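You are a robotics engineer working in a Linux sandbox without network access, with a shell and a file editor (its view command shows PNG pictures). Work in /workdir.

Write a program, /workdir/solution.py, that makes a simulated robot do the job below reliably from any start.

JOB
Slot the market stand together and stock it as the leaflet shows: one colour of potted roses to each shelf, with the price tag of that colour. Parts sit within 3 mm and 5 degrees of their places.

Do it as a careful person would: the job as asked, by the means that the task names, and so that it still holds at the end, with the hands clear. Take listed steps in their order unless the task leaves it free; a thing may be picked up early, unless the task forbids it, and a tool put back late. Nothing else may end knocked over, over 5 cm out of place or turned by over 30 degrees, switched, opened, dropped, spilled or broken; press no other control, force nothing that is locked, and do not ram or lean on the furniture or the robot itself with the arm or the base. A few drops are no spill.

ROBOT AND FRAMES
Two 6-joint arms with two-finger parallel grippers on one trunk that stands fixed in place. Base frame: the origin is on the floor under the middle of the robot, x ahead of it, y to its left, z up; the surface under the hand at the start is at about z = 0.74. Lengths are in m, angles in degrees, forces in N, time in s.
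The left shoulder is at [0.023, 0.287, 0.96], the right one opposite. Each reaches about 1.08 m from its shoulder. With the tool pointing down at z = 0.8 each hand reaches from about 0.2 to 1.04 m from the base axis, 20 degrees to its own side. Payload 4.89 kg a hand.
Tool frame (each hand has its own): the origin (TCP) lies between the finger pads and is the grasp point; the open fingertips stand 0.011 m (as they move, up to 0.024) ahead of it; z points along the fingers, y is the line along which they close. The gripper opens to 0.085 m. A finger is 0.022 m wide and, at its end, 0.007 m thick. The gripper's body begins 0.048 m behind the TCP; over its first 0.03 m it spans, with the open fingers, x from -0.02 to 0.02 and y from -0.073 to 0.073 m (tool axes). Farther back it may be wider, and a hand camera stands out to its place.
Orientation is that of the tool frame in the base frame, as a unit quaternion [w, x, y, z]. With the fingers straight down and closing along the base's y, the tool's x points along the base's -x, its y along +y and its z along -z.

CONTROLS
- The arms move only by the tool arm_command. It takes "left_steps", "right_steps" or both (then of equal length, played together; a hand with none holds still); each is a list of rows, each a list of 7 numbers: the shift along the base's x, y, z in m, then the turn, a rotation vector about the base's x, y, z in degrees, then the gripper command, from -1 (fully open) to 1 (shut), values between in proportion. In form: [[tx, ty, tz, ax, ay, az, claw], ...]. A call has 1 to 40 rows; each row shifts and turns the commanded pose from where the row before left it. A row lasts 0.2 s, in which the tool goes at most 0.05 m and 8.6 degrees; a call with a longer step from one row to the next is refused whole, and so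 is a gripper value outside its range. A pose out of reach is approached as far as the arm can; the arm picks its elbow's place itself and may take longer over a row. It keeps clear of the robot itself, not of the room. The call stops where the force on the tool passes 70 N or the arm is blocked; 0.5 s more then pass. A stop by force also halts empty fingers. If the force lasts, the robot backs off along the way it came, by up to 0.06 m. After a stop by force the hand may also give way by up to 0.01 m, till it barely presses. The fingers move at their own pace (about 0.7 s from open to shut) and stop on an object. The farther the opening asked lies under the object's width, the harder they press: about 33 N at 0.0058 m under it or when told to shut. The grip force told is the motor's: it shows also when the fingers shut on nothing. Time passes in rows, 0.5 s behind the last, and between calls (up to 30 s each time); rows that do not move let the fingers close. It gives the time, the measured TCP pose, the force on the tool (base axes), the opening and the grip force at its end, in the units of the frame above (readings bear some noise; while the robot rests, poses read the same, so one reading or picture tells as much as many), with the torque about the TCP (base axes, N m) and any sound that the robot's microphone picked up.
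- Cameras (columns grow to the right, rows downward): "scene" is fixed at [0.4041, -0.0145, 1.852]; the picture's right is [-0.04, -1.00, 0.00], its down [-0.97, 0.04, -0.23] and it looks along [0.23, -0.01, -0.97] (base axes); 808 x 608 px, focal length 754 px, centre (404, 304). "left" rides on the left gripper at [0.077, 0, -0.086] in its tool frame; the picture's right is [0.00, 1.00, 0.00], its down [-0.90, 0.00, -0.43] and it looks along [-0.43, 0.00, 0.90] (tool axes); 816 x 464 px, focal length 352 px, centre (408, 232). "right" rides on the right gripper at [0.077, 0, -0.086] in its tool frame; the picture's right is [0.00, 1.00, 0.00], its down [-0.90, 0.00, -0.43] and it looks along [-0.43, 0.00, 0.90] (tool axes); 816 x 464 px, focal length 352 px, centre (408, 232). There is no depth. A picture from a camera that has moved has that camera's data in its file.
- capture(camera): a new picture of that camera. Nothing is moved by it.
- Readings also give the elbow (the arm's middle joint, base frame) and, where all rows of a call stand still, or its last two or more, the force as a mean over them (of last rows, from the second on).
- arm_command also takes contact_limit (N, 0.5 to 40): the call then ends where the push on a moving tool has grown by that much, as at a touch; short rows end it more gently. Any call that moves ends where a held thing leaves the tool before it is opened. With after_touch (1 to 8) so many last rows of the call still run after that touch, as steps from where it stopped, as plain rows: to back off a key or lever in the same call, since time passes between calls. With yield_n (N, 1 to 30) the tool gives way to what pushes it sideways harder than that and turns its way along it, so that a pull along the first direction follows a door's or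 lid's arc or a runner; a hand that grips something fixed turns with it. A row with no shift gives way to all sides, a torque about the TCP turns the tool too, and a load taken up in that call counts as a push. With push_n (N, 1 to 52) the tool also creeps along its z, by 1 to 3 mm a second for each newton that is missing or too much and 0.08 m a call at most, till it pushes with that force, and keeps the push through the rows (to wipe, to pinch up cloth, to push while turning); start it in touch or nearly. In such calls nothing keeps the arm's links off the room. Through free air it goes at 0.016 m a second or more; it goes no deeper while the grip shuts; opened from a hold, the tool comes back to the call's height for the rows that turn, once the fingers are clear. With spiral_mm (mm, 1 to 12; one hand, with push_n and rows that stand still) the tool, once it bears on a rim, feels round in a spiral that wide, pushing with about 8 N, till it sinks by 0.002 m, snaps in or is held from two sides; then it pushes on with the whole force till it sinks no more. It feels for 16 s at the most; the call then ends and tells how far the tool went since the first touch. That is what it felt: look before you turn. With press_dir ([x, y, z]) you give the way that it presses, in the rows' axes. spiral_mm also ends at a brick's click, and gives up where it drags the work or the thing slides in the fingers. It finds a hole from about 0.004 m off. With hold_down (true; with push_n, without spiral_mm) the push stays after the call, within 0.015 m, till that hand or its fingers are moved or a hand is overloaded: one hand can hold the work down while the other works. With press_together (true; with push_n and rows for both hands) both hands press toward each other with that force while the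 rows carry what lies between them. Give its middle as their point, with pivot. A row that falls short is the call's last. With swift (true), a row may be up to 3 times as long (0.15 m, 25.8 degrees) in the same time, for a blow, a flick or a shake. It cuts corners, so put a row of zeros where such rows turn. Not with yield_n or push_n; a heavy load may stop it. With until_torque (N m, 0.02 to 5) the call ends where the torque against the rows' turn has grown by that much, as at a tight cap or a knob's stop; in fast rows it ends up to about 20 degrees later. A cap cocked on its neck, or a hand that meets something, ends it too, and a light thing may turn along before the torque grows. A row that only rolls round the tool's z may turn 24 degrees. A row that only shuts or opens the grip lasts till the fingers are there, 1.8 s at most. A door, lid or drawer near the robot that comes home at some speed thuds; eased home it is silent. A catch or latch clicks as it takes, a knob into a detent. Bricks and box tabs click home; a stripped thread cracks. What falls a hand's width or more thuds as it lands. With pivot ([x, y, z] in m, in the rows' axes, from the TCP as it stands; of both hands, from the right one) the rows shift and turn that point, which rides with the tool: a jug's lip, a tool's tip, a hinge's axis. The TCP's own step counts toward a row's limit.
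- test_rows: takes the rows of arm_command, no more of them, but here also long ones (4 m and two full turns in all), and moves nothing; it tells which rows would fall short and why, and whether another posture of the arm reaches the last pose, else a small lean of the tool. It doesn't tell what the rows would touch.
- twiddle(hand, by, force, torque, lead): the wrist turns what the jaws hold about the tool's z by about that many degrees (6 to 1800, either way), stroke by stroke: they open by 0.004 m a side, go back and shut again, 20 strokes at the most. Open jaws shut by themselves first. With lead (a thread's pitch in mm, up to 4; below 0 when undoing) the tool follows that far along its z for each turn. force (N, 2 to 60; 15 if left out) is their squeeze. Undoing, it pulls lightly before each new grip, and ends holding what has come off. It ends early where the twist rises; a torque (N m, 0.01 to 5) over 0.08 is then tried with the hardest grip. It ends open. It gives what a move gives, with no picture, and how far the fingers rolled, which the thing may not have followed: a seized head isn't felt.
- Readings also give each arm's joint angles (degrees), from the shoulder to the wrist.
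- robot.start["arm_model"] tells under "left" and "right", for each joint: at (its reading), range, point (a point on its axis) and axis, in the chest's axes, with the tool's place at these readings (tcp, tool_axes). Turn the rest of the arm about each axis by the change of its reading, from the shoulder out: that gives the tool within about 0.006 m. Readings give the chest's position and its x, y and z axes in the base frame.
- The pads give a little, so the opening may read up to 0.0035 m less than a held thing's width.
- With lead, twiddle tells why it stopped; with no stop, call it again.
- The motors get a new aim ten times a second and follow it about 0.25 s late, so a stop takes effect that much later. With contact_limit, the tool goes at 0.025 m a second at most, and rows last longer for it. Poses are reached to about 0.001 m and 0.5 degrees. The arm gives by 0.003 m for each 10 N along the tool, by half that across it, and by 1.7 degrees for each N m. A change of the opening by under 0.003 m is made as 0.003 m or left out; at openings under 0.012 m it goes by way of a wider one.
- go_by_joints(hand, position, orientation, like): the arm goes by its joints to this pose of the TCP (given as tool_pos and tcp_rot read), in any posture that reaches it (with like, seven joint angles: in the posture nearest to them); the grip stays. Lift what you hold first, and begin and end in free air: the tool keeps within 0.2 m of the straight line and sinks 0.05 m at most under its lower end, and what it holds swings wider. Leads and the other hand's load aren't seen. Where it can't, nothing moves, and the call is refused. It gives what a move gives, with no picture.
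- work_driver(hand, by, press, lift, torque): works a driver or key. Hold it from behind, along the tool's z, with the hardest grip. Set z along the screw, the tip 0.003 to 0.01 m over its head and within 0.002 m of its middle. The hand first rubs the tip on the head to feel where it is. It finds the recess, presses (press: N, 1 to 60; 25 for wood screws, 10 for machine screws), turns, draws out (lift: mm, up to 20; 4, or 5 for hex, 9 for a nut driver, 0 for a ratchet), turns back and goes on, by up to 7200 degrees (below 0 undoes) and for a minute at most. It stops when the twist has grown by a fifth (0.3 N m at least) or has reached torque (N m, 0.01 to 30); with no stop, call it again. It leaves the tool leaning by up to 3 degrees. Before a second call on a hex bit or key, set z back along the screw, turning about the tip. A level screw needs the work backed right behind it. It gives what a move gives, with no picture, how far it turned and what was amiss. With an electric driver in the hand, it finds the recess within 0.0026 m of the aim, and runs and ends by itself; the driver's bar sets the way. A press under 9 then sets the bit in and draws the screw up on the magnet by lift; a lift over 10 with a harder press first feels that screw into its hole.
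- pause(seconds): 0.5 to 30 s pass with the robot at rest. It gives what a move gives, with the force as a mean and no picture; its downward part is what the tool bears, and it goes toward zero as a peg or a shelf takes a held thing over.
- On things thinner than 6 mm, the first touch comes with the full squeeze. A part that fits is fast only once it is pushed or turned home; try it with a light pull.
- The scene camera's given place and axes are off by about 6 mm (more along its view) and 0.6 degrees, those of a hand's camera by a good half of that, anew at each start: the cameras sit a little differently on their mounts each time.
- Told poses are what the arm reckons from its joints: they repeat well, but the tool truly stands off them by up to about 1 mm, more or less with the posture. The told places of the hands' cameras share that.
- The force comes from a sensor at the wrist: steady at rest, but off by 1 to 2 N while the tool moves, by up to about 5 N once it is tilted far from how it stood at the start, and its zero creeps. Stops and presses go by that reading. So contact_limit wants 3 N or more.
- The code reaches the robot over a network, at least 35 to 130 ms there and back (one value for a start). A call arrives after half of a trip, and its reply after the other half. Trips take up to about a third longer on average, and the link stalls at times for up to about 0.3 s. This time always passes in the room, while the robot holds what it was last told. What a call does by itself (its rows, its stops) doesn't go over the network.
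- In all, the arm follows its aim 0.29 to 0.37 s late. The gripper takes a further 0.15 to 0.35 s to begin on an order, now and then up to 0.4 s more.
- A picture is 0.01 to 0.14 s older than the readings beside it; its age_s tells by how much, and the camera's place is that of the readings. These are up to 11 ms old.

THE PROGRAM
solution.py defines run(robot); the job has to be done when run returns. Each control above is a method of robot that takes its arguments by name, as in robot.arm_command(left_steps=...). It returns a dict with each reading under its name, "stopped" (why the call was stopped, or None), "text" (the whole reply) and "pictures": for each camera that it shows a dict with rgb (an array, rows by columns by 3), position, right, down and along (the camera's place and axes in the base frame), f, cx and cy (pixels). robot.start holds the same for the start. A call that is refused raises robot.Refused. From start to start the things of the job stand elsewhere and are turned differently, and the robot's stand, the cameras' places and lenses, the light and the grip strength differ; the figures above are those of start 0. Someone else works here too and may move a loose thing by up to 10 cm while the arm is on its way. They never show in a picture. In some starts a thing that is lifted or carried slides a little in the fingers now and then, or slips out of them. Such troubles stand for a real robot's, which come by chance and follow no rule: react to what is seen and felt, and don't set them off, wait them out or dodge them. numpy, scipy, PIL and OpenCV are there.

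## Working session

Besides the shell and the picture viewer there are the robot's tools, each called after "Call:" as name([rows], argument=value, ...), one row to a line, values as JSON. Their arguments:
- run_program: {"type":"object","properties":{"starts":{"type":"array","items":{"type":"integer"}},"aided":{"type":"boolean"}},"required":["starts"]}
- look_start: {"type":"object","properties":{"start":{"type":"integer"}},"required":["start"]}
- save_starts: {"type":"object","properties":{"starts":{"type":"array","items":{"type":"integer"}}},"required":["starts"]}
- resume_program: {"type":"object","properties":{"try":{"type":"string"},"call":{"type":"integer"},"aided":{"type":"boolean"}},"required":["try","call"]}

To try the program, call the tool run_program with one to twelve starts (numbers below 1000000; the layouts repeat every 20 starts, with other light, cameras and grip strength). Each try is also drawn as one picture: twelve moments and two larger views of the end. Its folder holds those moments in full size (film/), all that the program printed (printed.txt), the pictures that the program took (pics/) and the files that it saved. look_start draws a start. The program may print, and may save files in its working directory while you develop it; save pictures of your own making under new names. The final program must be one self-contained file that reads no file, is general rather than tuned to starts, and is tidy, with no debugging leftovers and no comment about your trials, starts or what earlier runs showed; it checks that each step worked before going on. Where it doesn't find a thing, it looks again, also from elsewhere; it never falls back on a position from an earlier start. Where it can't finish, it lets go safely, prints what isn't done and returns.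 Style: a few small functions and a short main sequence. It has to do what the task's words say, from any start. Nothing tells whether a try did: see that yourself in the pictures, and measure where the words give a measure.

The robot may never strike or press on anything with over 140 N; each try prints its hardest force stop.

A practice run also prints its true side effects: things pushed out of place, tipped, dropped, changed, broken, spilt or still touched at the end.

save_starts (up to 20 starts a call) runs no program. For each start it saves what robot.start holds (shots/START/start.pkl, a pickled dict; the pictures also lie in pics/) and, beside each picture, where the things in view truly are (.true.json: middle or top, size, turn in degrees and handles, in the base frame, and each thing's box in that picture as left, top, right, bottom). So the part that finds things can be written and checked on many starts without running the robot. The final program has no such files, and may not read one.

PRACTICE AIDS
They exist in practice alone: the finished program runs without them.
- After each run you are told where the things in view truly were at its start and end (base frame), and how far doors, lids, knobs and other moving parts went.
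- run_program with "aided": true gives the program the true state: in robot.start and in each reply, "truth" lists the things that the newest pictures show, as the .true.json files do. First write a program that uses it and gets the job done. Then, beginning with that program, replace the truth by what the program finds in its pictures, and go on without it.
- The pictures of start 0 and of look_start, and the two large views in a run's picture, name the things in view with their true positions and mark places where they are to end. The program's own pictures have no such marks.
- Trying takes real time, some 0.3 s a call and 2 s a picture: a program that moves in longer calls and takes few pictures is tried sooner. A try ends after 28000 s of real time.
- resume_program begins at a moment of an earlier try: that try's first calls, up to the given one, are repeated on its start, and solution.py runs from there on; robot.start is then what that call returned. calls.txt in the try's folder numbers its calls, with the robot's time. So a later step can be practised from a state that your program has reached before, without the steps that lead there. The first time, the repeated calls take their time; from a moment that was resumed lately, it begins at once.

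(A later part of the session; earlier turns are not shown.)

```bash
cd /workdir && cat src/50_room.py
```

```text
# ---------------------------------------------------------------- the table as a whole

STATIONS = ((0.56, 0.24), (0.72, 0.36), (0.77, 0.20)), ((0.54, 0.42), (0.74, 0.52), (0.60, 0.55), (0.66, 0.05))
CIRCLING = (0, 0, 0.32), (-45, 15, 0.27), (-100, 0, 0.27), (0, 25, 0.30), (55, 5, 0.27)
LENS_SPREAD = (3.5, 3.5, 7, 0.4, 0.4, 0.4)
HIGH, LOW = 0.21, 0.07


def clearance(boxes, poses, cloud):
    """The least distance, negative inside, from a cloud's points to boxes that ride with the tool through these poses."""
    least = 0.1
    for T in poses:
        local = apply(inv(T), cloud.data[distance(cloud.data, T[:3, 3]) < 0.3])[:, None]
        least = np.maximum(boxes[..., 0] - local, local - boxes[..., 1]).max(2).min(initial=least)
    return least


class Room:
    """What is known of the table, and the ways to learn more and to move over it.

    `stand` is the foot's pose and `built` lists the leaflet's steps that are done. `loose` has the poses of all other
    things, `vacant` the free places on the trays for each shape, and `snags` the tool's poses at which a grasp failed.
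    """

    def __init__(self, robot):
        self.robot = robot
        self.left, self.right = self.hands = Hand(robot, 'left'), Hand(robot, 'right')
        self.stand, self.built, self.loose = None, [], {kind: [] for kind in KINDS}
        self.vacant, self.snags, self.headroom = {kind.shape: [] for kind in KINDS}, [], HIGH

    def known(self):
        """Every known thing's kind and pose."""
        seated = [] if self.stand is None else [(kind, self.stand @ T) for kind, T in [(FOOT_BOARD, SAME)] + self.built]
        return seated + [(kind, T) for kind, poses in self.loose.items() for T in poses]

    def things(self, but=None):
        return [(kind.shape, T) for kind, T in self.known() if T is not but]

    def cloud(self, but=None):
        return cKDTree(np.vstack([np.zeros((0, 3))] + [apply(T, shape.points) for shape, T in self.things(but)]))

    def filled(self, place):
        return any(place is other for _, other in self.built)

    def undone(self):
        return [(kind, place) for kind, place in FRAME + STOCK if not self.filled(place)]

    def lacks(self, kind):
        """Whether fewer loose things of this kind are known than the leaflet still needs."""
        return len(self.loose[kind]) < sum(other is kind for other, _ in self.undone())

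    def note(self, kind, poses):
        """Take in newly seen things of a kind, as long as some are missing."""
        for T in poses:
            if not any(other.colour == kind.colour and overlap(kind.shape, T, other.shape, pose) for other, pose in self.known()):
                self.loose[kind].append(T)
            if not self.lacks(kind):
                return

    def forget(self, kind, spot, radius):
        self.loose[kind] = [T for T in self.loose[kind] if distance(middle(kind.shape, T), spot) > radius]

    # ---- moving

    def park(self, hand):
        spot = shift(0.42, hand.side * 0.35, 1.1) @ DOWN
        if distance(hand.aim[:3, 3], spot[:3, 3]) > 0.02:
            self._cross(hand, spot)

    def travel(self, hand, target):
        """Take a hand to a pose, over everything on the way, with the other one parked."""
        self.park(self.left if hand is self.right else self.right)
        self._cross(hand, target)

    def _cross(self, hand, target):
        boxes, cloud = gripper_boxes(max(hand.gap, WIDE * (1 - hand.claw) / 2)), self.cloud()
        if hand.load:
            load = apply(hand.held, hand.load.shape.points)
            boxes = np.vstack([boxes, [np.c_[load.min(0), load.max(0) + (0, 0, 0.015)]]])
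        hang = max(T[2, 3] - lowest(boxes, T).min() for T in (hand.aim, target))
        for inward in (0, 0.04, 0.08, 0.12, 0):
            for height in TRAY + hang + np.arange(self.headroom, 0.24, 0.015):
                ends = [raised(T, max(height - T[2, 3], 0)) for T in (hand.aim, target)]
                way = [ends[0], *(shift(y=-hand.side * inward) @ T for T in ends), ends[1]]
                poses = [ends[0]] + [T for leg in zip(way, way[1:]) for T in hand.path(*leg, 0.025)]
                if clearance(boxes, poses, cloud) > 0.012:
                    break
            if all(hand.outmost(T) < max(hand.bound, *map(hand.outmost, ends)) + MM for T in poses[::2]):
                break
        if stopped := hand.go(*way, target):
            self.headroom = HIGH
            raise Trouble(f'the {hand.name} arm {stopped}')

    # ---- looking

    def look_from(self, hand, target):
        self.travel(hand, target)
        return hand.look()

    def tour(self, hand, targets):
        """Views from these poses; an empty gripper is opened out of the camera's way."""
        views = []
        for target in targets:
            self.travel(hand, target)
            if not hand.load:
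                hand.grip(WIDE)
            views.append(hand.look())
        return views

    def overview(self, hand, stations):
        """Views of the hand's side of the table from high up; they also show where the table ends."""
        views = []
        for x, y in stations:
            target = shift(x, hand.side * y, 1.08) @ turn('y', 10) @ DOWN
            for view in self.tour(hand, [target] * int(hand.ease(target) > 5)):
                hand.bound = max(hand.bound, table_end(view, hand.side) + 0.005)
                views.append(view)
        return views

    def viewpoints(self, hand, spot):
        """Poses from which this hand can look at a spot from all round."""
        cloud, boxes, chosen = self.cloud(), gripper_boxes(WIDE), []
        for yaw, lean, reach in CIRCLING:
            targets = (viewpoint(spot, reach + farther, hand.side * yaw, lean + more)
                       for more in (0, 10, 20) for farther in (0, 0.04, 0.08, 0.12))
            chosen += itertools.islice((T for T in targets if lowest(boxes, T).min() > TRAY + 0.06
                                        and clearance(boxes, [T], cloud) > 0.02 and hand.ease(T, cloud) > 8), 1)
        return chosen

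    def circle(self, spot):
        """Close views of a spot, taken by the hand that gets more of them."""
        spot = np.r_[spot[:2], TRAY]
        hands = self.hands if spot[1] > self.stand[1, 3] + 0.12 else self.hands[::-1]
        hand, targets = max(((hand, self.viewpoints(hand, spot)) for hand in hands), key=lambda pair: min(len(pair[1]), 4))
        if len(targets) < 2:
            raise Trouble('no camera gets near the place')
        return self.tour(hand, targets)

    # ---- finding things

    def calibrate(self, hand):
        """Find the foot, and learn the camera's mounting error by looking at it from all round."""
        views = []
        for stations in STATIONS * 2:
            views += self.overview(hand, stations)
            for foot in FOOT_BOARD.find(sorted(views, key=lambda view: abs(view.eye[1]))[:1], ())[:1]:
                views += self.tour(hand, self.viewpoints(hand, foot[:3, 3]))
                for chosen, reaches in ((views[-5:], (14, 10, 6, 3, 2)), (views, (4, 3, 2))):
                    share, foot = fit(chosen, FOOT, foot, (10, 10, 3, 0, 0, 2), reaches=reaches, lens_spread=LENS_SPREAD)
                if share > 0.7:
                    toward = self.right.chain.points[0] - foot[:3, 3]
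                    self.stand = at_height(foot, TRAY) @ turn('z', 180 * (foot[:3, 1] @ toward > 0))
                    return views
                hand.lens[:], views = 0, []
        raise Trouble(f'the {hand.name} camera gives no clear view of the foot')

    def explore(self):
        """Find the foot and all parts. The foot looks the same both ways round: its front is taken toward the right arm."""
        self.take_stock(self.calibrate(self.left) + self.calibrate(self.right))
        self.seek(KINDS)
        self.headroom = LOW

    def take_stock(self, views):
        for kind in filter(self.lacks, KINDS):
            self.note(kind, kind.find(views, self.things()))

    def rescan(self, views, spot, kinds):
        """From close views of a spot, note afresh the roses there and any missing thing of these kinds."""
        for rose in ROSES.values():
            self.forget(rose, np.r_[spot[:2], TRAY + 0.02], NEARBY - 0.03)
        for kind in filter(self.lacks, dict.fromkeys([*ROSES.values(), *kinds])):
            self.note(kind, kind.find_near(views, self.things(), spot))

    def stray(self, view, kind, visited):
        """A spot at which the view shows this kind's colour where nothing of it is known; None if there is none."""
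        known = [middle(other.shape, T) for other, T in self.known() if other.colour == kind.colour] + visited
        for ray, size in patches(view, kind.colour, kind.tint, least=20):
            spot = view.eye + ray * (TRAY + 0.02 - view.eye[2]) / ray[2]
            if all(low < v < high for v, (low, high) in zip(spot, AREA)) and 9 * MM < size[0] * distance(spot, view.eye) < 0.04 \
                    and all(np.linalg.norm(np.cross(point - view.eye, ray)) > 0.028 for point in known):
                return spot
        return None

    def seek(self, kinds):
        """Look from more and more places, and follow up patches of colour, until nothing of these kinds is missing."""
        visited = []
        for hand, stations in [(None, ())] + list(itertools.product(self.hands[::-1], STATIONS)):
            if not any(map(self.lacks, kinds)):
                return
            if hand:
                views = self.overview(hand, stations)
                self.take_stock(views)
            else:
                for arm in self.hands:
                    self.park(arm)
                views = [View(self.robot.capture(camera='scene')['pictures']['scene'])]
            for kind, view in itertools.product(kinds, views):
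                while kind.colour in TINTS and self.lacks(kind) and len(visited) < 8 \
                        and (spot := self.stray(view, kind, visited)) is not None:
                    visited.append(spot)
                    with contextlib.suppress(Trouble):
                        self.rescan(self.circle(spot), spot, TAGS.values())

    def sight_stand(self, views, *others):
        """Correct the stand's pose. With several views, look for it round about if it has been moved."""
        frame = Group([(FOOT, SAME)] + [(kind.shape, T) for kind, T in self.built if kind.colour == 'wood'])
        others = [*others] + [(kind.shape, self.stand @ T) for kind, T in self.built if kind.colour != 'wood']
        share, T = fit(views, frame, self.stand, (3, 3, 1, 0, 0, 1), others=others)
        if share < 0.6 and len(views) > 1:
            guesses = search(views, frame, [shift(z=TRAY)], np.add.outer(self.stand[:2, 3], (-NEARBY, NEARBY)))
            guesses = [guess @ turn('z', 180 * (guess[:3, 0] @ T[:3, 0] < 0)) for guess in guesses]
            share, T = surest([(share, T)] + [fit(views, frame, guess, (5, 5, 1, 0, 0, 3)) for guess in guesses])
        if share < 0.5:
            raise Trouble('the stand is not where it was', self.stand[:3, 3])
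        self.stand = at_height(T, TRAY)
```

```bash
cd /workdir && cat src/60_steps.py
```

```text
# ---------------------------------------------------------------- choosing a hand and a grasp

PICK_LOOK = 60
HARD = 9
Plan = namedtuple('Plan', 'cost hand pose twin grasp goal', defaults=[None] * 5)


def lookout(kind, seat):
    """The tool's pose over a seat from which the camera sees both the held thing and the stand."""
    aside, height = kind.lookout
    return shift(*aside * seat[:2, 0], kind.depth + height) @ seat


def early(grasp, held):
    """How far over its seat a thing is let go, so that the fingertips stay above their floor."""
    return max(grasp.floor - lowest(finger_boxes(grasp.opening), inv(held)).min(), 0)


def strain(hand, pose, above, gap, cloud, ground):
    """How awkward it is to come to a pose with this opening and to leave it; infinite if the arm can't."""
    ease = hand.ease(pose, cloud)
    if ease < 4 or (ease := min(ease, hand.ease(above))) < 4:
        return np.inf
    boxes = gripper_boxes(gap)
    swept = [raised(pose, h) for h in (0, 0.01, 0.025, 0.05, 0.09)] + [pose @ at(z=-20), pose @ at(z=-45)]
    swept += [raised(above, h) for h in (0, 0.04, 0.1)]
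    heights, fingers = lowest(boxes, pose), boxes[:, 2, 1] > 0  # the fingertips may just touch the ground
    room = min(clearance(boxes, swept, cloud), *np.where(fingers, 3 * (heights - ground) + 5 * MM, heights - TRAY))
    return max(25 - ease, 0) / 10 + max(5 - room / MM, 0) / 2 + max(-room / MM, 0) * 2


def plan(room, kind, poses, goals, grasps):
    """The easiest way to bring one of the things at these poses to one of the goals."""
    def from_above(T):
        return T[2, 2] < 0.05 and abs(T[2, 1]) < 0.6

    options, strains, clouds = [], {}, [room.cloud(but=pose) for pose in poses]
    for (k, pose), twin, grasp in itertools.product(enumerate(poses), kind.twins, grasps):
        start = pose @ twin @ grasp.pose
        if from_above(start) and early(grasp, inv(grasp.pose)) < kind.depth * 0.65:
            cost = grasp.cost + 4 * sum(np.abs(start - snag).max() < 0.3 and distance(start[:3, 3], snag[:3, 3]) < 0.015
                                        for snag in room.snags)
            for hand, goal in itertools.product(room.hands, goals):
                across = max(0, -hand.side * (pose[1, 3] - room.stand[1, 3])) / 0.1
                turning = np.arccos(np.clip(np.sum((pose @ twin * goal)[:3, :3]) / 2 - 0.5, -1, 1)) / np.pi
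                options.append((Plan(cost + across + turning, hand, pose, twin, grasp, goal), k))
    best = Plan(np.inf)
    for option, k in sorted(options, key=lambda pair: pair[0].cost):
        cost, hand, pose, twin, grasp, goal = option
        start, end = pose @ twin @ grasp.pose, raised(goal @ grasp.pose, early(grasp, inv(grasp.pose)))
        ground = TRAY if apply(pose, kind.shape.points)[:, 2].min() > TRAY - 4 * MM else TABLE
        for T, above, floor in ((start, start @ at(z=-PICK_LOOK), ground), (end, lookout(kind, end), TRAY)):
            key = hand, k, *(T[:3] * 500).round().flat
            if cost < min(best.cost, 3 * HARD) and key not in strains:
                strains[key] = strain(hand, T, above, grasp.opening, clouds[k], floor)
            cost += strains.get(key, np.inf)
        if cost < min(best.cost, 3 * HARD):
            best = option._replace(cost=cost)
    return best


# ---------------------------------------------------------------- picking and placing

RINGS = [(0, 0)] + disc(0, 0, 1.2 * MM, 6) + disc(0, 0, 2.3 * MM, 9)


def pick(room, kind, choice):
    """Look at the thing once more and take it. Returns the hand."""
    _, hand, pose, twin, grasp, _ = choice
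    spot, hand.grasp = middle(kind.shape, pose), grasp
    hand.grip(grasp.opening, wait=False)
    view = room.look_from(hand, pose @ twin @ grasp.pose @ at(z=-PICK_LOOK))
    room.forget(kind, spot, MM)
    room.snags.append(pose @ twin @ grasp.pose)
    seen = kind.confirm(view, pose, room.things())
    if seen is None:
        raise Trouble('it is not where it was', spot)
    target, advance = seen @ twin @ grasp.pose, finger_reach(grasp.width) - finger_reach(grasp.opening)
    if hand.go(target @ at(z=8 - PICK_LOOK), target, pace=0.005, contact_limit=5):
        if (inv(hand.pose) @ target)[2, 3] > grasp.spare + MM:
            hand.go(target @ at(z=-PICK_LOOK))
            raise Trouble('the fingers met something', spot)
        hand.go(hand.aim @ shift(z=-advance))
    hand.grip(max(grasp.width - kind.squeeze, 0))
    hand.load, hand.origin, hand.held = kind, seen @ twin, inv(grasp.pose)
    hand.held[[0, 2], 3] = (inv(hand.pose) @ hand.origin)[[0, 2], 3]
    if not hand.holds():
        hand.release()
        raise Trouble('the fingers did not close on it', spot)
    room.snags.pop()
    if laid_out(kind, pose):
        vacate(room, kind, seen)
    return hand


def laid_out(kind, pose):
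    return pose[2, 2] > 0.99 and abs(pose[2, 3] - kind.rest) < MM


def vacate(room, kind, pose):
    """Note the places that a thing has left free. A side's slots take it either way round, and they also take tags."""
    if kind is SIDE_BOARD:
        room.vacant[SIDE] += [pose, pose @ at(spin=180)]
        room.vacant[TAG] += [pose @ at(0, y, 0, spin=90) for y in FOOT_SLOT_Y]
        room.vacant[ROSE].append(shift(*pose[:3, 3] + 0.022 * unit(room.stand[:3, 3] - pose[:3, 3])))
    elif kind.shape is not TAG:
        room.vacant[kind.shape].append(pose)


def sight_load(hand, view):
    """Take from a view how the held thing sits in the fingers."""
    held = hand.load.in_hand(view, hand.held)
    if held is None:
        raise Trouble('it is not seen in the fingers')
    hand.held = held


def lay_down(room, hand, goal):
    """Set the held thing down at a pose on the tray."""
    kind, view = hand.load, room.look_from(hand, raised(goal @ inv(hand.held), 0.035))
    with contextlib.suppress(Trouble):
        sight_load(hand, view)
    with contextlib.suppress(Trouble):
        insert(hand, goal @ inv(hand.held))
    hand.release()
    room.loose[kind].append(goal)


def rearrange(room, kind):
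    """Move a thing that is hard to take to a free place: upright, or else lying handily. Tells whether it did."""
    places = room.vacant[kind.shape]
    for pose in sorted(room.loose[kind], key=lambda T: laid_out(kind, T)):
        cloud = room.cloud(but=pose)
        gaps = [cloud.query(middle(kind.shape, T))[0] for T in places]
        free = [places[k] for k in np.argsort(gaps)[-4:] if gaps[k] > 0.03]
        if not free or laid_out(kind, pose) and any(distance(pose[:3, 3], T[:3, 3]) < 5 * MM for T in places):
            continue
        upright = [T @ twin for T in free for twin in kind.twins]
        choice = plan(room, kind, [pose], upright, kind.regrasps)
        if choice.cost > HARD:
            lying = (T @ rest for rest in kind.lying for T in ([room.stand @ at(20)] if kind is SIDE_BOARD else free))
            handy = (T for T in lying if plan(room, kind, [T], upright, kind.regrasps).cost < HARD - 2)
            choice = min(choice, plan(room, kind, [pose], list(itertools.islice(handy, 4)), kind.regrasps), key=lambda c: c.cost)
        if choice.cost < HARD + 3:
            lay_down(room, pick(room, kind, choice), choice.goal)
            return True
    return False


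def fetch(room, kind, goal):
    """Take a thing for this goal; one that is in its way comes first. Returns the hand that holds it."""
    if not room.loose[kind]:
        room.seek([kind])
    for _ in range(3):
        blocking = [T for T in room.loose[kind] if distance(middle(kind.shape, T), middle(kind.shape, goal)) < 0.04]
        choice = plan(room, kind, blocking or room.loose[kind], [goal], kind.grasps)
        if choice.cost < HARD or not rearrange(room, kind):
            break
    if not room.loose[kind]:
        raise Trouble('it is not to be seen')
    if choice.hand is None:
        raise Trouble('it is out of reach', middle(kind.shape, room.loose[kind].pop()))
    return pick(room, kind, choice)


def line_up(room, hand, place):
    """Look at the held thing and the stand in one picture. Returns the tool's pose with the thing in its place."""
    kind = hand.load
    view = room.look_from(hand, lookout(kind, room.stand @ place @ inv(hand.held)))
    sight_load(hand, view)
    if early(hand.grasp, hand.held) > kind.depth * 0.75:
        raise Trouble('it sits too deep in the fingers')
    room.sight_stand([view], (kind.shape, view.tool @ hand.held))
    return room.stand @ place @ inv(hand.held)


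def hover(hand, pose):
    """Come down to a pose close over a seat, and correct the arm until it reads right there."""
    way = at_height(pose, hand.aim[2, 3] - 3 * MM), pose
    for _ in range(3):
        if hand.go(*way, pace=0.005, contact_limit=5):
            raise Trouble('it met something on the way down')
        if distance(hand.pose[:2, 3], pose[:2, 3]) < 0.6 * MM:
            return
        hand.aim, way = shift(*(hand.pose - hand.aim)[:3, 3]) @ hand.aim, [pose]


def sink(hand, *targets, **options):
    """Take the held thing down through these poses. One that can swing in the fingers is then looked at."""
    hand.go(*targets, **options)
    if hand.load.swings:
        seen = hand.load.in_hand(hand.look(), hand.held)
        if seen is None or distance(seen[:3, 3], hand.held[:3, 3]) > 2 * MM:
            raise Trouble('it has shifted in the fingers')
    return hand.pose[2, 3]


def insert(hand, seat):
    """Lower the held thing into its seat. Where it catches, try round about with light taps for the way in."""
    kind, stop = hand.load, early(hand.grasp, hand.held)
    z, home = np.inf, seat[2, 3] + max(kind.slack, min(stop + 1.5 * MM, kind.depth - 2.2 * MM))
    hover(hand, raised(seat, kind.depth + 4 * MM))
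    for _ in range(5):
        z = rim = min(z, sink(hand, raised(seat, stop or -1.5 * MM), pace=0.0025, contact_limit=4))
        for x, y in RINGS:
            if z >= home:
                over = at_height(shift(x, y) @ seat, rim + 1.3 * MM)
                z = sink(hand, at_height(hand.aim, over[2, 3]), over, raised(over, -3.7 * MM))
            if z < home:
                return
            if z < rim - 1.1 * MM:
                seat = shift(x, y) @ seat
                break
            rim = max(rim, z)
        else:
            break
    raise Trouble('it does not go in')


def put(room, hand, place):
    """Bring the held thing into its place and let go; after a miss, look again."""
    for tries_left in reversed(range(4)):
        try:
            insert(hand, line_up(room, hand, place))
            return hand.release()
        except Trouble as trouble:
            if not (hand.load and tries_left):
                raise
            if trouble.spot is not None:
                room.sight_stand(room.circle(trouble.spot))


def verify(room, kind, place, views):
    """Count a step as done if the views show the thing in its place. One that sits badly there is noted as loose."""
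    room.sight_stand(views, (kind.shape, room.stand @ place))
    goal = room.stand @ place
    room.forget(kind, middle(kind.shape, goal), 0.02)
    seen = kind.over_seat(views, goal, room.things())
    if seen is not None and distance(apply(seen, kind.marks), apply(goal, kind.marks)).max() < 3 * MM:
        room.built.append((kind, place))
        return True
    if seen is not None and kind not in ROSES.values():
        room.loose[kind].append(seen)
    return False


def check(room, kind, hand, place):
    """Look at the thing just set in."""
    goal = room.stand @ place
    if kind.colour == 'wood':
        target = shift(*room.stand[:2, 3], goal[2, 3] + 0.15 + 0.08 * (kind is SIDE_BOARD)) @ turn('y', 10) @ DOWN
    else:
        target = raised(hand.aim, 0.04)
    if not verify(room, kind, place, [room.look_from(hand, target)]):
        raise Trouble('it does not sit in its place', middle(kind.shape, goal))


def recover(room, kind, place, spot):
    """After a mishap, put back what is held and look at the spot: the thing may even be in its place."""
    for hand in room.hands:
        if hand.load:
            spot = middle(hand.load.shape, hand.origin)
            lay_down(room, hand, hand.origin)
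            room.forget(kind, spot, MM)
    if spot is not None:
        views = room.circle(spot)
        if distance(spot[:2], room.stand[:2, 3]) < 0.17:
            verify(room, kind, place, views)
        room.rescan(views, spot, [kind])
        room.seek([kind])


def set_in(room, kind, place):
    """Do one step of the leaflet, trying again after a mishap. Tells whether it is done."""
    spot = None
    for tries_left in reversed(range(6)):
        try:
            recover(room, kind, place, spot)
            if tries_left and not room.filled(place):
                hand = fetch(room, kind, room.stand @ place)
                put(room, hand, place)
                check(room, kind, hand, place)
            break
        except Trouble as trouble:
            print(f'{kind.name}: {trouble}')
            spot = None if room.filled(place) else trouble.spot
    return room.filled(place)


def review(room):
    """Look at the stand from all round, and take off the list whatever is no longer in its place."""
    views = room.circle(room.stand[:3, 3])
    for kind, place in room.built[len(FRAME):]:
        room.built = [step for step in room.built if step[1] is not place]
        verify(room, kind, place, views)


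def withdraw(room):
    """Set down anything still held, take the hands clear and tell what is not done."""
    for hand in room.hands:
        with contextlib.suppress(Trouble, room.robot.Refused):
            if hand.load:
                hand.go(at_height(hand.aim, TRAY), pace=0.005, contact_limit=4)
                hand.release()
            room.park(hand)
    for kind, _ in room.undone():
        print('not done:', kind.name)


def run(robot):
    room = Room(robot)
    try:
        room.explore()
        if all(set_in(room, kind, place) for kind, place in FRAME):
            for _ in range(2):
                if [set_in(room, kind, place) for kind, place in room.undone()]:
                    review(room)
    except (Trouble, robot.Refused) as trouble:
        print('stopped:', trouble)
    withdraw(room)
```

```bash
cd /workdir && cat dev/trace.py dev/vt.py dev/t14.py dev/t32.py dev/t34.py dev/t40.py dev/t42.py dev/ed.py dev/sum.sh dev/lg.sh
```

```text
# ======== dev tracing
import time, os, pickle, traceback
np.set_printoptions(precision=2,suppress=True,linewidth=170)
_S={'n':0,'t':0,'room':None,'seat':None,'rep':{}}
_RESUME=None
_DROP={}
def P(*a):
    with open('log.txt','a') as f: print('[%d %.0f]'%(_S['n'],_S['t']),*a,file=f)
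_K=np.array([1e3,1e3,1e3,1,1,1])
def mm6(T): return as_six(T)*_K
def heading(T): return np.degrees(np.arctan2(T[1, 0], T[0, 0]))
def xyzh(T): return np.r_[T[:3,3]*1e3,heading(T)]
class _Robot:
    def __init__(s,r): s.r=r; s.start=r.start; s.Refused=r.Refused
    def __getattr__(s,name):
        def call(**k):
            rep=getattr(s.r,name)(**k); _S['n']+=1; _S['t']=rep.get('clock',_S['t'])
            if name!='capture': _S['rep']=rep; _S['truth']=rep.get('truth')
            else:
                c=k['camera']; _S[c]=_S.get(c,0)+1; P('  capture',c)
                h=getattr(_S['room'],c,None)
                _S.setdefault('caps',[]).append(dict(n=_S['n'],cam=c,k=_S[c],gap=h and h.gap,tcp=h and h.pose[:3,3],truth=rep.get('truth')))
                pickle.dump(_S['caps'],open('caps.pkl','wb'))
            return rep
        return call
def _wrap(name,before=None,after=None,owner=None):
    f=getattr(owner,name) if owner else globals()[name]
    def g(*a,**k):
        if before: before(*a,**k)
        t=time.time()
        try: r=f(*a,**k)
        except Trouble as e:
            _S['seat']=None
            if not getattr(e,'told',0): P('TROUBLE in',name,e,None if e.spot is None else (e.spot*1e3).round())
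            e.told=1; raise
        _S['dt']=time.time()-t
        if after: after(r,*a,**k)
        return r
    setattr(owner,name,g) if owner else globals().update({name:g})
def _sent(r,h,steps,**o):
    rep=_S['rep']
    if not steps: return
    extra=[l for l in rep['text'].split('\n') if not l.startswith(('left','right','chest','clock','stopped','stops so')) and l.strip()]
    if o or r or extra or len(steps)==1 or _S['seat'] is not None:
        P('   ',h.name[0],len(steps),'CL%d'%o['contact_limit'] if o else '',(h.pose[:3,3]*1e3).round(1) if _S['seat'] is None else 'e %s'%(step_to(_S['seat'],h.pose)*_K).round(1),'F',np.array(rep[h.name+'_ft_force']),'gap %.1f'%(h.gap*1e3),'TOUCH' if r and 'changed by as much' in r else (r or '')[:110],*extra)
_wrap('send',after=_sent,owner=Hand)
def _snap(room,*a):
    st=dict(stand=room.stand,built=[i for i,(k,T) in enumerate(FRAME+STOCK) if room.filled(T)],loose={k.name:v for k,v in room.loose.items()},
            vacant=(room.vacant[ROSE],room.vacant[TAG]),snags=room.snags,
            hands=[(h.lens.copy(),h.claw,h.bound,h.aim,h.chain.__dict__) for h in room.hands])
    pickle.dump(st,open('state_%d.pkl'%_S['n'],'wb'))
def _tilt(T): return np.degrees(np.arccos(np.clip(T[2,2],-1,1)))
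def _loose(room,kinds=KINDS): return {k.name:[xyzh(T).round().astype(int).tolist()+(['TILT %.0f'%_tilt(T)] if T[2,2]<0.995 else []) for T in room.loose[k]] for k in kinds if room.loose[k]}
def _lacks(room): return 'LACKS',[k.name for k in KINDS if room.lacks(k)]
_wrap('__init__',lambda room,r:_S.update(room=room),owner=Room)
_wrap('set_in',lambda room,kind,place:(_snap(room),P('=====',kind.name,(place[:3,3]*1e3).round())))
_wrap('plan',after=lambda r,room,kind,*a:P('  plan %.1f'%r.cost,*(() if r.hand is None else (r.hand.name,'at',xyzh(r.pose).round(),'grasp',mm6(r.grasp.pose@DOWN).round(),'tool',mm6(r.pose@r.twin@r.grasp.pose@DOWN).round()))))
for _n in ('fetch','put','check','pick','line_up'): _wrap(_n)
_wrap('lay_down',lambda room,h,g:P('LAYDOWN',xyzh(g).round(),'tilt %.0f'%_tilt(g)))
_wrap('recover',lambda room,k,p,spot:spot is None or P('RECOVER',(spot*1e3).round()))
_wrap('review',lambda room:(_snap(room),P('===== review')))
_wrap('insert',lambda h,seat:(_S.update(seat=seat,n0=_S['n'])),lambda r,h,seat:(_S.update(seat=None),P('  inserted',h.load.name,'calls',_S['n']-_S['n0'],(step_to(seat,h.pose)*_K).round(1),'early %.1f'%(early(h.grasp,h.held)*1e3))))
_wrap('calibrate',after=lambda r,room,h:P('calib',h.name,len(r),xyzh(room.stand),h.lens*_K,'bound %.3f'%h.bound),owner=Room)
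_wrap('take_stock',after=lambda r,room,v:P('stock',len(v),'%.0fs'%_S['dt'],_loose(room),*_lacks(room)),owner=Room)
_wrap('rescan',after=lambda r,room,v,spot,kinds:P('rescan',len(v),(spot*1e3).round(),'%.0fs'%_S['dt'],_loose(room,dict.fromkeys([*ROSES.values(),*kinds])),*_lacks(room)),owner=Room)
_wrap('stray',after=lambda r,room,v,c,vis:r is None or P('stray',c.name,(r*1e3).round()),owner=Room)
_wrap('sight_stand',lambda room,*a:_S.update(stand=room.stand),lambda r,room,v,*a:P('  stand',len(v),'q%.2f'%_S['q'],mm6(inv(_S['stand'])@room.stand)[[0,1,5]]),owner=Room)
_wrap('fit',after=lambda r,*a,**k:_S.update(q=r[0]))
_d=lambda a,b:None if b is None else mm6(inv(a)@b).round(1)
for _c in (Board,Rose):
    _wrap('over_seat',after=lambda r,k,v,seat,o:P('  over_seat',k.name,_d(seat,r),*(() if r is None else ('miss %.1f'%(1e3*distance(apply(r,k.marks),apply(seat,k.marks)).max()),))),owner=_c)
_wrap('confirm',after=lambda r,k,v,g,o:P('  confirm',k.name,'q%.2f'%_S['q'],_d(g,r)),owner=Board)
_wrap('confirm',after=lambda r,k,v,g,o:P('  confirm',k.name,None if r is None else ((r-g)[:2,3]*1e3).round(1)),owner=Rose)
_wrap('in_hand',after=lambda r,k,v,held:P('  in_hand',k.name,None if r is None else (step_to(held,r)*_K).round(1)),owner=Board)
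_line_up=line_up
def line_up(room,hand,place):
    i=[k for k,(_,T) in enumerate(FRAME+STOCK) if T is place][0]
    if _DROP.get(i):
        share,height=_DROP[i].pop(0)
        to=lookout(hand.load,room.stand@place@inv(hand.held)); T=stepped(hand.aim,step_to(hand.aim,to)*share)
        room.travel(hand,at_height(T,max(T[2,3],hand.aim[2,3]+height))); P('FORCED DROP'); hand.grip(WIDE)
    return _line_up(room,hand,place)
_explore=Room.explore
def _restore(room):
    if not _RESUME: return _explore(room)
    st=pickle.load(open(_RESUME,'rb')); kinds={k.name:k for k in KINDS}
    room.stand=st['stand']; room.built=[(FRAME+STOCK)[i] for i in st['built']]; room.loose={kinds[n]:v for n,v in st['loose'].items()}
    room.vacant={ROSE:st['vacant'][0],TAG:st['vacant'][1]}; room.snags=st['snags']; room.headroom=LOW
    for h,(lens,claw,bound,aim,ch) in zip(room.hands,st['hands']):
        h.lens[:]=lens; h.claw=claw; h.bound=bound; h.aim=aim; h.chain.__dict__.update(ch)
Room.explore=_restore
_run=run
def run(robot):
    if 'arm_model' not in robot.start: robot.start['arm_model']=pickle.load(open('/workdir/shots/0/start.pkl','rb'))['arm_model']
    try: _run(_Robot(robot)); P('END')
    except Exception:
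        P(traceback.format_exc()); print('EXC',traceback.format_exc()[-300:])
import sys,glob,json,os,pickle,time
sys.path.insert(0,'/workdir/dev')
import util
for f in sorted(glob.glob('/workdir/src/*.py')): exec(compile(open(f).read(),f,'exec'))
np.set_printoptions(precision=2,suppress=True,linewidth=170)
def mkview(path,lens,gap=0.085,tcp=None):
    c=util.load(path)
    if 'scene' in path: return View(c)
    told=shift(*c['position']); told[:3,:3]=Rotation.from_matrix(np.column_stack([c['right'],c['down'],c['along']])).as_matrix()
    return View(c,lens,(told@inv(CAMERA_MOUNT))[:3,3] if tcp is None else tcp,gap)
def truth(s):
    th={}
    for c in ['scene','left','right']:
        for t in json.load(open(f'/workdir/shots/{s%20}/pics/000_{c}.true.json'))['things']: th[(t['name'],tuple(t['centre']))]=t
    return list(th.values())
def mm6(T): return as_six(T)*[1e3,1e3,1e3,1,1,1]
def xyzh(T): return np.r_[T[:3,3]*1e3,heading(T)]
def draw(view,items,scale=2,others=(),mask=True):
    im=view.rgb.clip(0,255).astype(np.uint8).copy()
    if mask: im[view.free==0]=im[view.free==0]//2+np.array([0,50,0],np.uint8)
    im=cv2.resize(im,None,fx=scale,fy=scale,interpolation=cv2.INTER_CUBIC)
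    for part,T in items:
        pts,pix,ac,sg=visible_edges(view,part,T,'wood',[o for o in list(items)+list(others) if o[1] is not T and hasattr(o[0],'hides')])
        for p,s in zip(pix,sg):
            q=((p+0.5)*scale-0.5).round().astype(int)
            if np.abs(q).max()<1e5: cv2.circle(im,tuple(map(int,q)),1,{1:(0,255,0),-1:(255,0,255),0:(0,255,255)}[int(s)],-1)
    return im
def pics(run,cam): return sorted(p for p in glob.glob(f'/workdir/runs/{run}/pics/*_{cam}.png'))
def orth(v,T,xr,yr,res,ax=(0,1),w=0):
    xs=np.arange(xr[0],xr[1],res); ys=np.arange(yr[1],yr[0],-res)
    P=np.full((len(ys),len(xs),3),float(w)); P[...,ax[0]]=xs[None]; P[...,ax[1]]=ys[:,None]
    uv=v.project(apply(T,P)).astype(np.float32)
    return cv2.remap(v.rgb,uv,None,cv2.INTER_CUBIC).clip(0,255).astype(np.uint8)
def blobs(im,xr,yr,res,thr,lo=20,hi=1000):
    g=im.astype(float).mean(2); m=(g<thr).astype(np.uint8)
    n,lab,st,cen=cv2.connectedComponentsWithStats(m)
    return [np.round([(xr[0]+cen[i,0]*res)*1e3,(yr[1]-cen[i,1]*res)*1e3,st[i,2]*res*1e3,st[i,3]*res*1e3],1) for i in range(1,n) if lo*1e-6<st[i,4]*res*res<hi*1e-6]
LS=(3.5,3.5,7,.4,.4,.4)
def edge_offsets(acc,views,part,T,others=(),reach=2):
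    """per outline segment: how far (mm) the seen edge lies outside the model's"""
    for v in views:
        pts,pix,ac,st=match_edges(v,part,T,'wood',others,reach)
        if not len(pts): continue
        uv=(pts@part.basis.T)
        e=part.ends-part.starts; d=uv[:,None,:2]-part.starts
        s=np.clip((d*e).sum(2)/(e*e).sum(1),0,1); seg=np.linalg.norm(d-s[...,None]*e,axis=2).argmin(1)
        n=np.c_[unit(e)[:,1],-unit(e)[:,0],np.zeros(len(e))][seg]@part.basis
        p0=v.project(apply(T,pts)); g=((v.project(apply(T,pts+MM*n))-p0)*ac).sum(1); r=((pix-p0)*ac).sum(1)
        onface=np.abs(uv[:,2,None]-part.depths).min(1)<1e-6
        for k,a,b,c,o in zip(seg,r,g,st,onface):
            if c>0.05 and abs(b)>0.5 and o: acc.setdefault(k,[]).append(a/b)
def report(acc,part,minlen=2.5):
    for k in sorted(acc):
        a,b=part.starts[k]*1e3,part.ends[k]*1e3
        if np.linalg.norm(a-b)>minlen and len(acc[k])>3: print(f'({a[0]:.1f},{a[1]:.1f})-({b[0]:.1f},{b[1]:.1f}) {np.median(acc[k]):+.2f} n{len(acc[k])}',end=' | ')
    print()
def caps(run): return pickle.load(open(f'/workdir/runs/{run}/caps.pkl','rb'))
def picpath(run,c):
    ps=sorted(glob.glob(f"/workdir/runs/{run}/pics/*_{c['cam']}.png"),key=lambda p:int(os.path.basename(p).split('_')[0]))
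    n=sum(d['cam']==c['cam'] for d in caps(run))
    return ps[len(ps)-n+c['k']-1]
def state(run,n=10**9):
    ps=sorted((int(p.split('_')[-1][:-4]),p) for p in glob.glob(f'/workdir/runs/{run}/state_*.pkl'))
    return pickle.load(open(([p for k,p in ps if k<=n] or [ps[0][1]])[-1],'rb'))
def cap(run,n):
    c=[c for c in caps(run) if c['n']==n][0]
    v=mkview(picpath(run,c),state(run)['hands'][c['cam']=='right'][0],c['gap'],c.get('tcp')); v.truth=c['truth']; v.n=n; v.cam=c['cam']
    return v
def show(ims,cols=2,name='v'):
    h=max(i.shape[0] for i in ims); w=max(i.shape[1] for i in ims)
    ims=[np.pad(i.astype(np.uint8),((0,h-i.shape[0]),(0,w-i.shape[1]),(0,0))) for i in ims]
    while len(ims)%cols: ims.append(ims[0]*0)
    util.save(f'/workdir/dev/{name}.png',np.vstack([np.hstack(ims[k:k+cols]) for k in range(0,len(ims),cols)]))
def label(im,t):
    im=np.ascontiguousarray(im.astype(np.uint8)); cv2.putText(im,str(t),(5,20),0,0.6,(255,255,0),2); return im
def heading(T): return np.degrees(np.arctan2(T[1, 0], T[0, 0]))

class FakeRobot:
    class Refused(Exception): pass
    def __init__(s,n): s.start=pickle.load(open(f'/workdir/shots/{n%20}/start.pkl','rb'))
def mkroom(run,n):
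    room=Room(FakeRobot(int(run.split('start')[1]))); st=state(run,n); kinds={k.name:k for k in KINDS}
    room.stand=st['stand']; room.built=[(FRAME+STOCK)[i] for i in st['built']]; room.loose={kinds[n]:v for n,v in st['loose'].items()}
    room.vacant={ROSE:st['vacant'][0],TAG:st['vacant'][1]}; room.snags=st['snags']; room.headroom=LOW
    for h,(lens,claw,bound,aim,ch) in zip(room.hands,st['hands']):
        h.lens[:]=lens; h.claw=claw; h.bound=bound; h.aim=aim; h.chain.__dict__.update(ch)
    return room
"""offline plan feasibility over layouts"""
exec(open('/workdir/dev/vt.py').read())
def layout(s):
    room=Room(FakeRobot(s)); th=truth(s)
    P=lambda t,z:shift(*t['centre'][:2],z)@turn('z',t['yaw'])
    get=lambda n:[t for t in th if t['name']==n]
    foot=P(get('stand foot')[0],TRAY); toward=room.right.chain.points[0]-foot[:3,3]
    room.stand=foot@turn('z',180*(foot[:3,1]@toward>0))
    sides=sorted([P(t,TRAY) for t in get('stepped side')],key=lambda T:-T[1,3])
    if len(sides)==1: sides.append(sides[0]@at(45))
    room.loose[SIDE_BOARD]=sides
    sh=sorted([P(t,TRAY+.012) for t in get('stand shelf')],key=lambda T:T[1,3])
    while len(sh)<3: sh.append(sh[-1]@at(0,72.5))
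    room.loose[SHELF_BOARD]=sh
    room.loose[SIGN_BOARD]=[at_height(sh[0]@at(0,-68.5),TRAY)]
    tags=sorted([P(t,TRAY) for t in get('price tag')],key=lambda T:T[1,3])
    while len(tags)<3: tags.append(tags[-1]@at(62*np.sign(tags[-1][1,0])))
    for c,T in zip(('red','yellow','purple'),tags): room.loose[TAGS[c]]=[T]
    roses=[]
    for t in get('potted rose'):
        if t['tilt']>45: T=shift(*t['centre'][:2],0)@turn('z',t['yaw'])@resting(ROSE,turn('x',90),TABLE)
        else: T=shift(*t['centre'][:2],t['foot_top_z'][0])
        roses.append(T)
    while len(roses)<9: roses.append(roses[0]@at(0,0,0)) if False else None; break
    rng=np.random.default_rng(s); rng.shuffle(roses)
    for i,T in enumerate(roses): room.loose[ROSES[COLOURS[i%3]]].append(T)
    sc=mkview(f'/workdir/shots/{s}/pics/000_scene.png',None); room.right.bound=max(table_end(sc,-1),.575,-sides[1][1,3]+.22)+.005; room.left.bound=max(table_end(sc,1),sh[2][1,3]+.21)+.005
    return room
if __name__=='__main__':
  def pick(room,kind,ch):
    room.forget(kind,middle(kind.shape,ch.pose),MM)
    if on_tray(ch.pose) and kind.shape is ROSE: room.vacant[ROSE].append(shift(*ch.pose[:3,3]))
    if on_tray(ch.pose) and kind.shape is SIDE: room.vacant[TAG]+=[ch.pose@at(0,y,0,spin=90) for y in FOOT_SLOT_Y]; room.vacant[ROSE].append(shift(*ch.pose[:3, 3] + 0.022 * unit(room.stand[:3, 3] - ch.pose[:3, 3])))
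    ch.hand.load=kind; out.append('%s%s%.0f'%(kind.name[0]+kind.name.split()[-1][0],ch.hand.name[0].upper(),ch.cost)+('*' if ch.pose[2,2]<.9 else '')); return ch.hand
  def lay_down(room,hand,goal): room.loose[hand.load].append(goal); out.append('->'+('up' if goal[2,2]>.9 else 'ly'))
  Room.seek=lambda *a:None
  for s in map(int,sys.argv[1:]):
    room=layout(s); out=[]; tm=0
    for kind,place in FRAME+STOCK:
        t=time.time()
        try: fetch(room,kind,room.stand@place)
        except Trouble as e: out.append(kind.name+':'+str(e)[-5:])
        tm=max(tm,time.time()-t)
        room.built.append((kind,place))
    print(s,'yaw %.0f'%heading(room.stand),' '.join(out),'maxT %.1f'%tm,flush=True)
"""lying tag: plan feasibility over layouts"""
__name__='x'
exec(open('/workdir/dev/t14.py').read())
def pick(room,kind,ch):
    room.forget(kind,middle(kind.shape,ch.pose),MM)
    if on_tray(ch.pose) and kind.shape is ROSE: room.vacant[ROSE].append(shift(*ch.pose[:3,3]))
    if on_tray(ch.pose) and kind.shape is SIDE: room.vacant[TAG]+=[ch.pose@at(0,y,0,spin=90) for y in FOOT_SLOT_Y]; room.vacant[ROSE].append(shift(*ch.pose[:3, 3] + 0.022 * unit(room.stand[:3, 3] - ch.pose[:3, 3])))
    ch.hand.load=kind; ch.hand.origin=ch.pose; out.append('%s%.0f/%.0f'%(ch.hand.name[0].upper(),ch.cost,np.degrees(np.arccos(-ch.grasp.pose[2,2])))); return ch.hand
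def lay_down(room,hand,goal): room.loose[hand.load].append(goal)
Room.seek=lambda *a:None
rng=np.random.default_rng(1)
for s in map(int,sys.argv[1:]):
    room=layout(s); res=[]
    for kind,place in FRAME+STOCK:
        out=[]
        try: h=fetch(room,kind,room.stand@place)
        except Trouble as e: room.built.append((kind,place)); continue
        if kind.shape is TAG:
            o=h.origin
            for k in range(2):
                for _ in range(50):
                    f=rng.uniform(0,.6); p=o[:3,3]*(1-f)+f*(room.stand@place)[:3,3]+rng.normal(0,.02,3)
                    loc=apply(inv(room.stand),p)
                    z=TRAY if distance(p[:2],o[:2,3])<.05 else TABLE
                    T=shift(p[0],p[1],0)@turn('z',rng.uniform(0,360))@resting(TAG,turn('x',90),z)
                    if room.cloud().query(apply(T,TAG.points))[0].min()>.008 and (abs(loc[0])>.15 or abs(loc[1])>.12): break
                room.loose[kind]=[T]; out=[]; t=time.time()
                try: fetch(room,kind,room.stand@place); res.append(kind.name[0]+':'+'>'.join(out))
                except Trouble as e:
                    cl=room.cloud(but=T); c=min(strain(room.right,P,P@at(z=-60),g.opening,cl,z) for g in kind.regrasps[-2:] for tw in kind.twins for P in [T@tw@g.pose] if P[2,2]<-.9)
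                    res.append(kind.name[0]+':FAIL'+'>'.join(out)+'(pick %.0f loc %s)'%(c,(loc[:2]*1e3).round()))
                room.loose[kind]=[]
        room.built.append((kind,place))
    print(s,*res,flush=True)
"""lying side/sign/shelf: plan feasibility over layouts"""
__name__='x'
exec(open('/workdir/dev/t14.py').read())
def pick(room,kind,ch):
    room.forget(kind,middle(kind.shape,ch.pose),MM)
    if on_tray(ch.pose) and kind.shape is SIDE: room.vacant[TAG]+=[ch.pose@at(0,y,0,spin=90) for y in FOOT_SLOT_Y]
    ch.hand.load=kind; ch.hand.origin=ch.pose; out.append('%s%.0f'%(ch.hand.name[0].upper(),ch.cost)); return ch.hand
def lay_down(room,hand,goal): room.loose[hand.load].append(goal)
Room.seek=lambda *a:None
rng=np.random.default_rng(1)
for s in map(int,sys.argv[1:]):
    room=layout(s); res=[]
    for kind,place in FRAME:
        out=[]
        h=fetch(room,kind,room.stand@place)
        if kind is not SHELF_BOARD:
            o=h.origin; keep=room.loose[kind]; r=[]
            for k in range(4):
                f=rng.uniform(0,.7); p=o[:3,3]*(1-f)+f*(room.stand@place)[:3,3]+rng.normal(0,.02,3)
                if kind is SIDE_BOARD: p=o[:3,3]+(0,-.1,0) if k<2 else room.stand[:3,3]
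                else: p=o[:3,3]+(0,.08,0)
                T=shift(p[0],p[1],0)@turn('z',heading(o)+rng.normal(0,25)+90*(kind is SIGN_BOARD)*0)@resting(kind.shape,(kind.faces[k%len(kind.faces)] if kind is SIDE_BOARD else turn('x',90*(-1)**k)),TRAY)
                room.loose[kind]=[T]; out=[]
                try: fetch(room,kind,room.stand@place); r.append('>'.join(out))
                except Trouble as e: r.append('X')
            room.loose[kind]=keep; res.append(kind.name+':'+','.join(r))
        room.built.append((kind,place))
    print(s,'yaw %.0f'%heading(room.stand),*res,flush=True)
"""t40.py RUN n colour|side|shelf|sign [spot mm]: find_near on the scan that ends at call n, then the plan"""
exec(open('/workdir/dev/vt.py').read())
import re
def scan(run,n):
    for l in open(f'/workdir/runs/{run}/log.txt',errors='ignore'):
        m=re.match(r'\[(\d+) \d+\] rescan (\d+) \[([^\]]*)\]',l)
        if m and int(m[1])>=n:
            n=int(m[1]); cs=[c for c in caps(run) if c['n']<=n and c['cam']!='scene'][-int(m[2]):]
            return [cap(run,c['n']) for c in cs],np.array(m[3].split(),float)/1e3
def dry(room,kind,goal):
    global pick,lay_down
    out=[]
    def pick(room,kind,ch):
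        room.forget(kind,middle(kind.shape,ch.pose),MM); ch.hand.load=kind
        out.append('%s %.1f grasp %s tool %s'%(ch.hand.name,ch.cost,mm6(ch.grasp.pose@DOWN).round(),mm6(ch.pose@ch.twin@ch.grasp.pose@DOWN).round())); return ch.hand
    def lay_down(room,hand,goal): room.loose[hand.load].append(goal); hand.load=None; out.append('-> %s'%mm6(goal).round())
    Room.seek=lambda *a:None
    t=time.time()
    try: fetch(room,kind,goal)
    except Trouble as e: out.append(str(e))
    print('\n'.join('     '+o for o in out),'%.0fs'%(time.time()-t))
if __name__=='__main__':
  ims=[]
  for arg in sys.argv[1:]:
    run,n,name=arg.split(':'); run=run.replace('_','_start'); kind={k.name:k for k in KINDS}[name.replace('-',' ')]
    views,spot=scan(run,int(n)); room=mkroom(run,int(n))
    held=[T for T in room.loose[kind]]
    l=[x for x in open(f'/workdir/runs/{run}/log.txt',errors='ignore') if ' plan ' in x and int(x[1:].split()[0])<=int(n) and ' at [' in x][-1]
    p=np.array(re.search(r' at \[([^\]]*)\]',l)[1].split(),float)[:3]/1e3
    room.loose[kind]=[T for T in held if distance(T[:3,3],p)>.01]
    t=time.time(); k0=len(room.loose[kind]); room.rescan(views,spot,[kind]); found=room.loose[kind][k0:] if kind.shape is not ROSE else [T for T in room.loose[kind] if not on_tray(T)]
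    print(arg,[mm6(T).round() for T in found],'%.0fs'%(time.time()-t))
    ims+=[cv2.resize(label(draw(v,[(kind.shape,T) for T in found],1,mask=False),arg)[30:400,150:700],None,fx=1,fy=1) for v in views[:3]]
    if found:
        room.loose[kind]=found
        place=[T for k,T in room.undone() if k is kind][0]; dry(room,kind,room.stand@place)
  show(ims,3)
"""why is a grasp hard: t42.py run:n:kind"""
exec(open('/workdir/dev/t40.py').read().replace("__name__=='__main__'","0"))
import re
run,n,name=sys.argv[1].split(':'); run=run.replace('_','_start'); kind={k.name:k for k in KINDS}[name.replace('-',' ')]
views,spot=scan(run,int(n)); room=mkroom(run,int(n)); room.loose[kind]=[]; room.rescan(views,spot,[kind])
T=[T for T in room.loose[kind] if not on_tray(T)][0]; cloud=room.cloud(but=T); print(mm6(T))
ground = TRAY if apply(T, kind.shape.points)[:, 2].min() > TRAY - 4 * MM else TABLE
for hand in room.hands:
  for tw in kind.twins[:2]:
    for g in [*kind.grasps,*getattr(kind,'regrasps',[])]:
        P=T@tw@g.pose
        if P[2,2]<.05 and abs(P[2,1])<.45 and hand.ease(P)>0:
            b=gripper_boxes(g.opening); sw=[raised(P, h) for h in (0, 0.01, 0.025, 0.05, 0.09)] + [P @ at(z=-20), P @ at(z=-45)]+[raised(P@at(z=-60),h) for h in (0,.04,.1)]
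            print(hand.name[0],mm6(P@DOWN).round(),'ease %.0f/%.0f'%(hand.ease(P),hand.ease(P,cloud)),'boxes',[int(clearance(b[[k]],sw,cloud)*1e3) for k in range(len(b))],'ground %.1f'%(1e3*min(lowest(b,P)-np.where(b[:,2,1]>0,ground,TRAY))),'strain %.1f'%strain(hand,P,P@at(z=-60),g.opening,cloud,ground))
def sub(p,old,new):
    s=open(p).read(); assert s.count(old)==1,(p,old,s.count(old)); open(p,'w').write(s.replace(old,new))
G,V,H,K,R,S=['/workdir/src/'+n for n in ('10_geometry.py','20_vision.py','30_hand.py','40_kinds.py','50_room.py','60_steps.py')]
#!/bin/bash
# sum.sh RUNPREFIX: troubles, pecks, misses per start
for d in /workdir/runs/$1_start*; do r=$(basename $d); echo "== $r $(tail -1 $d/log.txt | cut -c1-30) pecks: $(grep -a inserted $d/log.txt | awk '{for(i=1;i<=NF;i++) if($i=="calls" && $(i+1)>2) printf "%s:%s ", $(i-1), $(i+1)}') maxmiss: $(grep -ao 'miss [0-9.]*' $d/log.txt | sort -k2 -n | tail -2 | tr -d 'mis\n')"
W=170 /workdir/dev/lg.sh $r | grep -aE "TROUBLE|LAYDOWN|leant|thud|Error|FORCED|stray|plan [0-9]{2}\.|over_seat.*None"; done
#!/bin/bash
cut -c1-${W:-210} /workdir/runs/$1/log.txt | sed "s/stopped in row [0-9]* ([a-z]* hand)://; s/  */ /g; s/\[ /[/g; s/ \]/]/g; s/-0\. /0 /g; s/\. / /g; s/\.\]/]/g"
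```

```bash
cd /workdir; ls; ls tries 2>/dev/null | tail -30
```

```text
dev
old
pics
runs
shots
solution.py
src
start0
```

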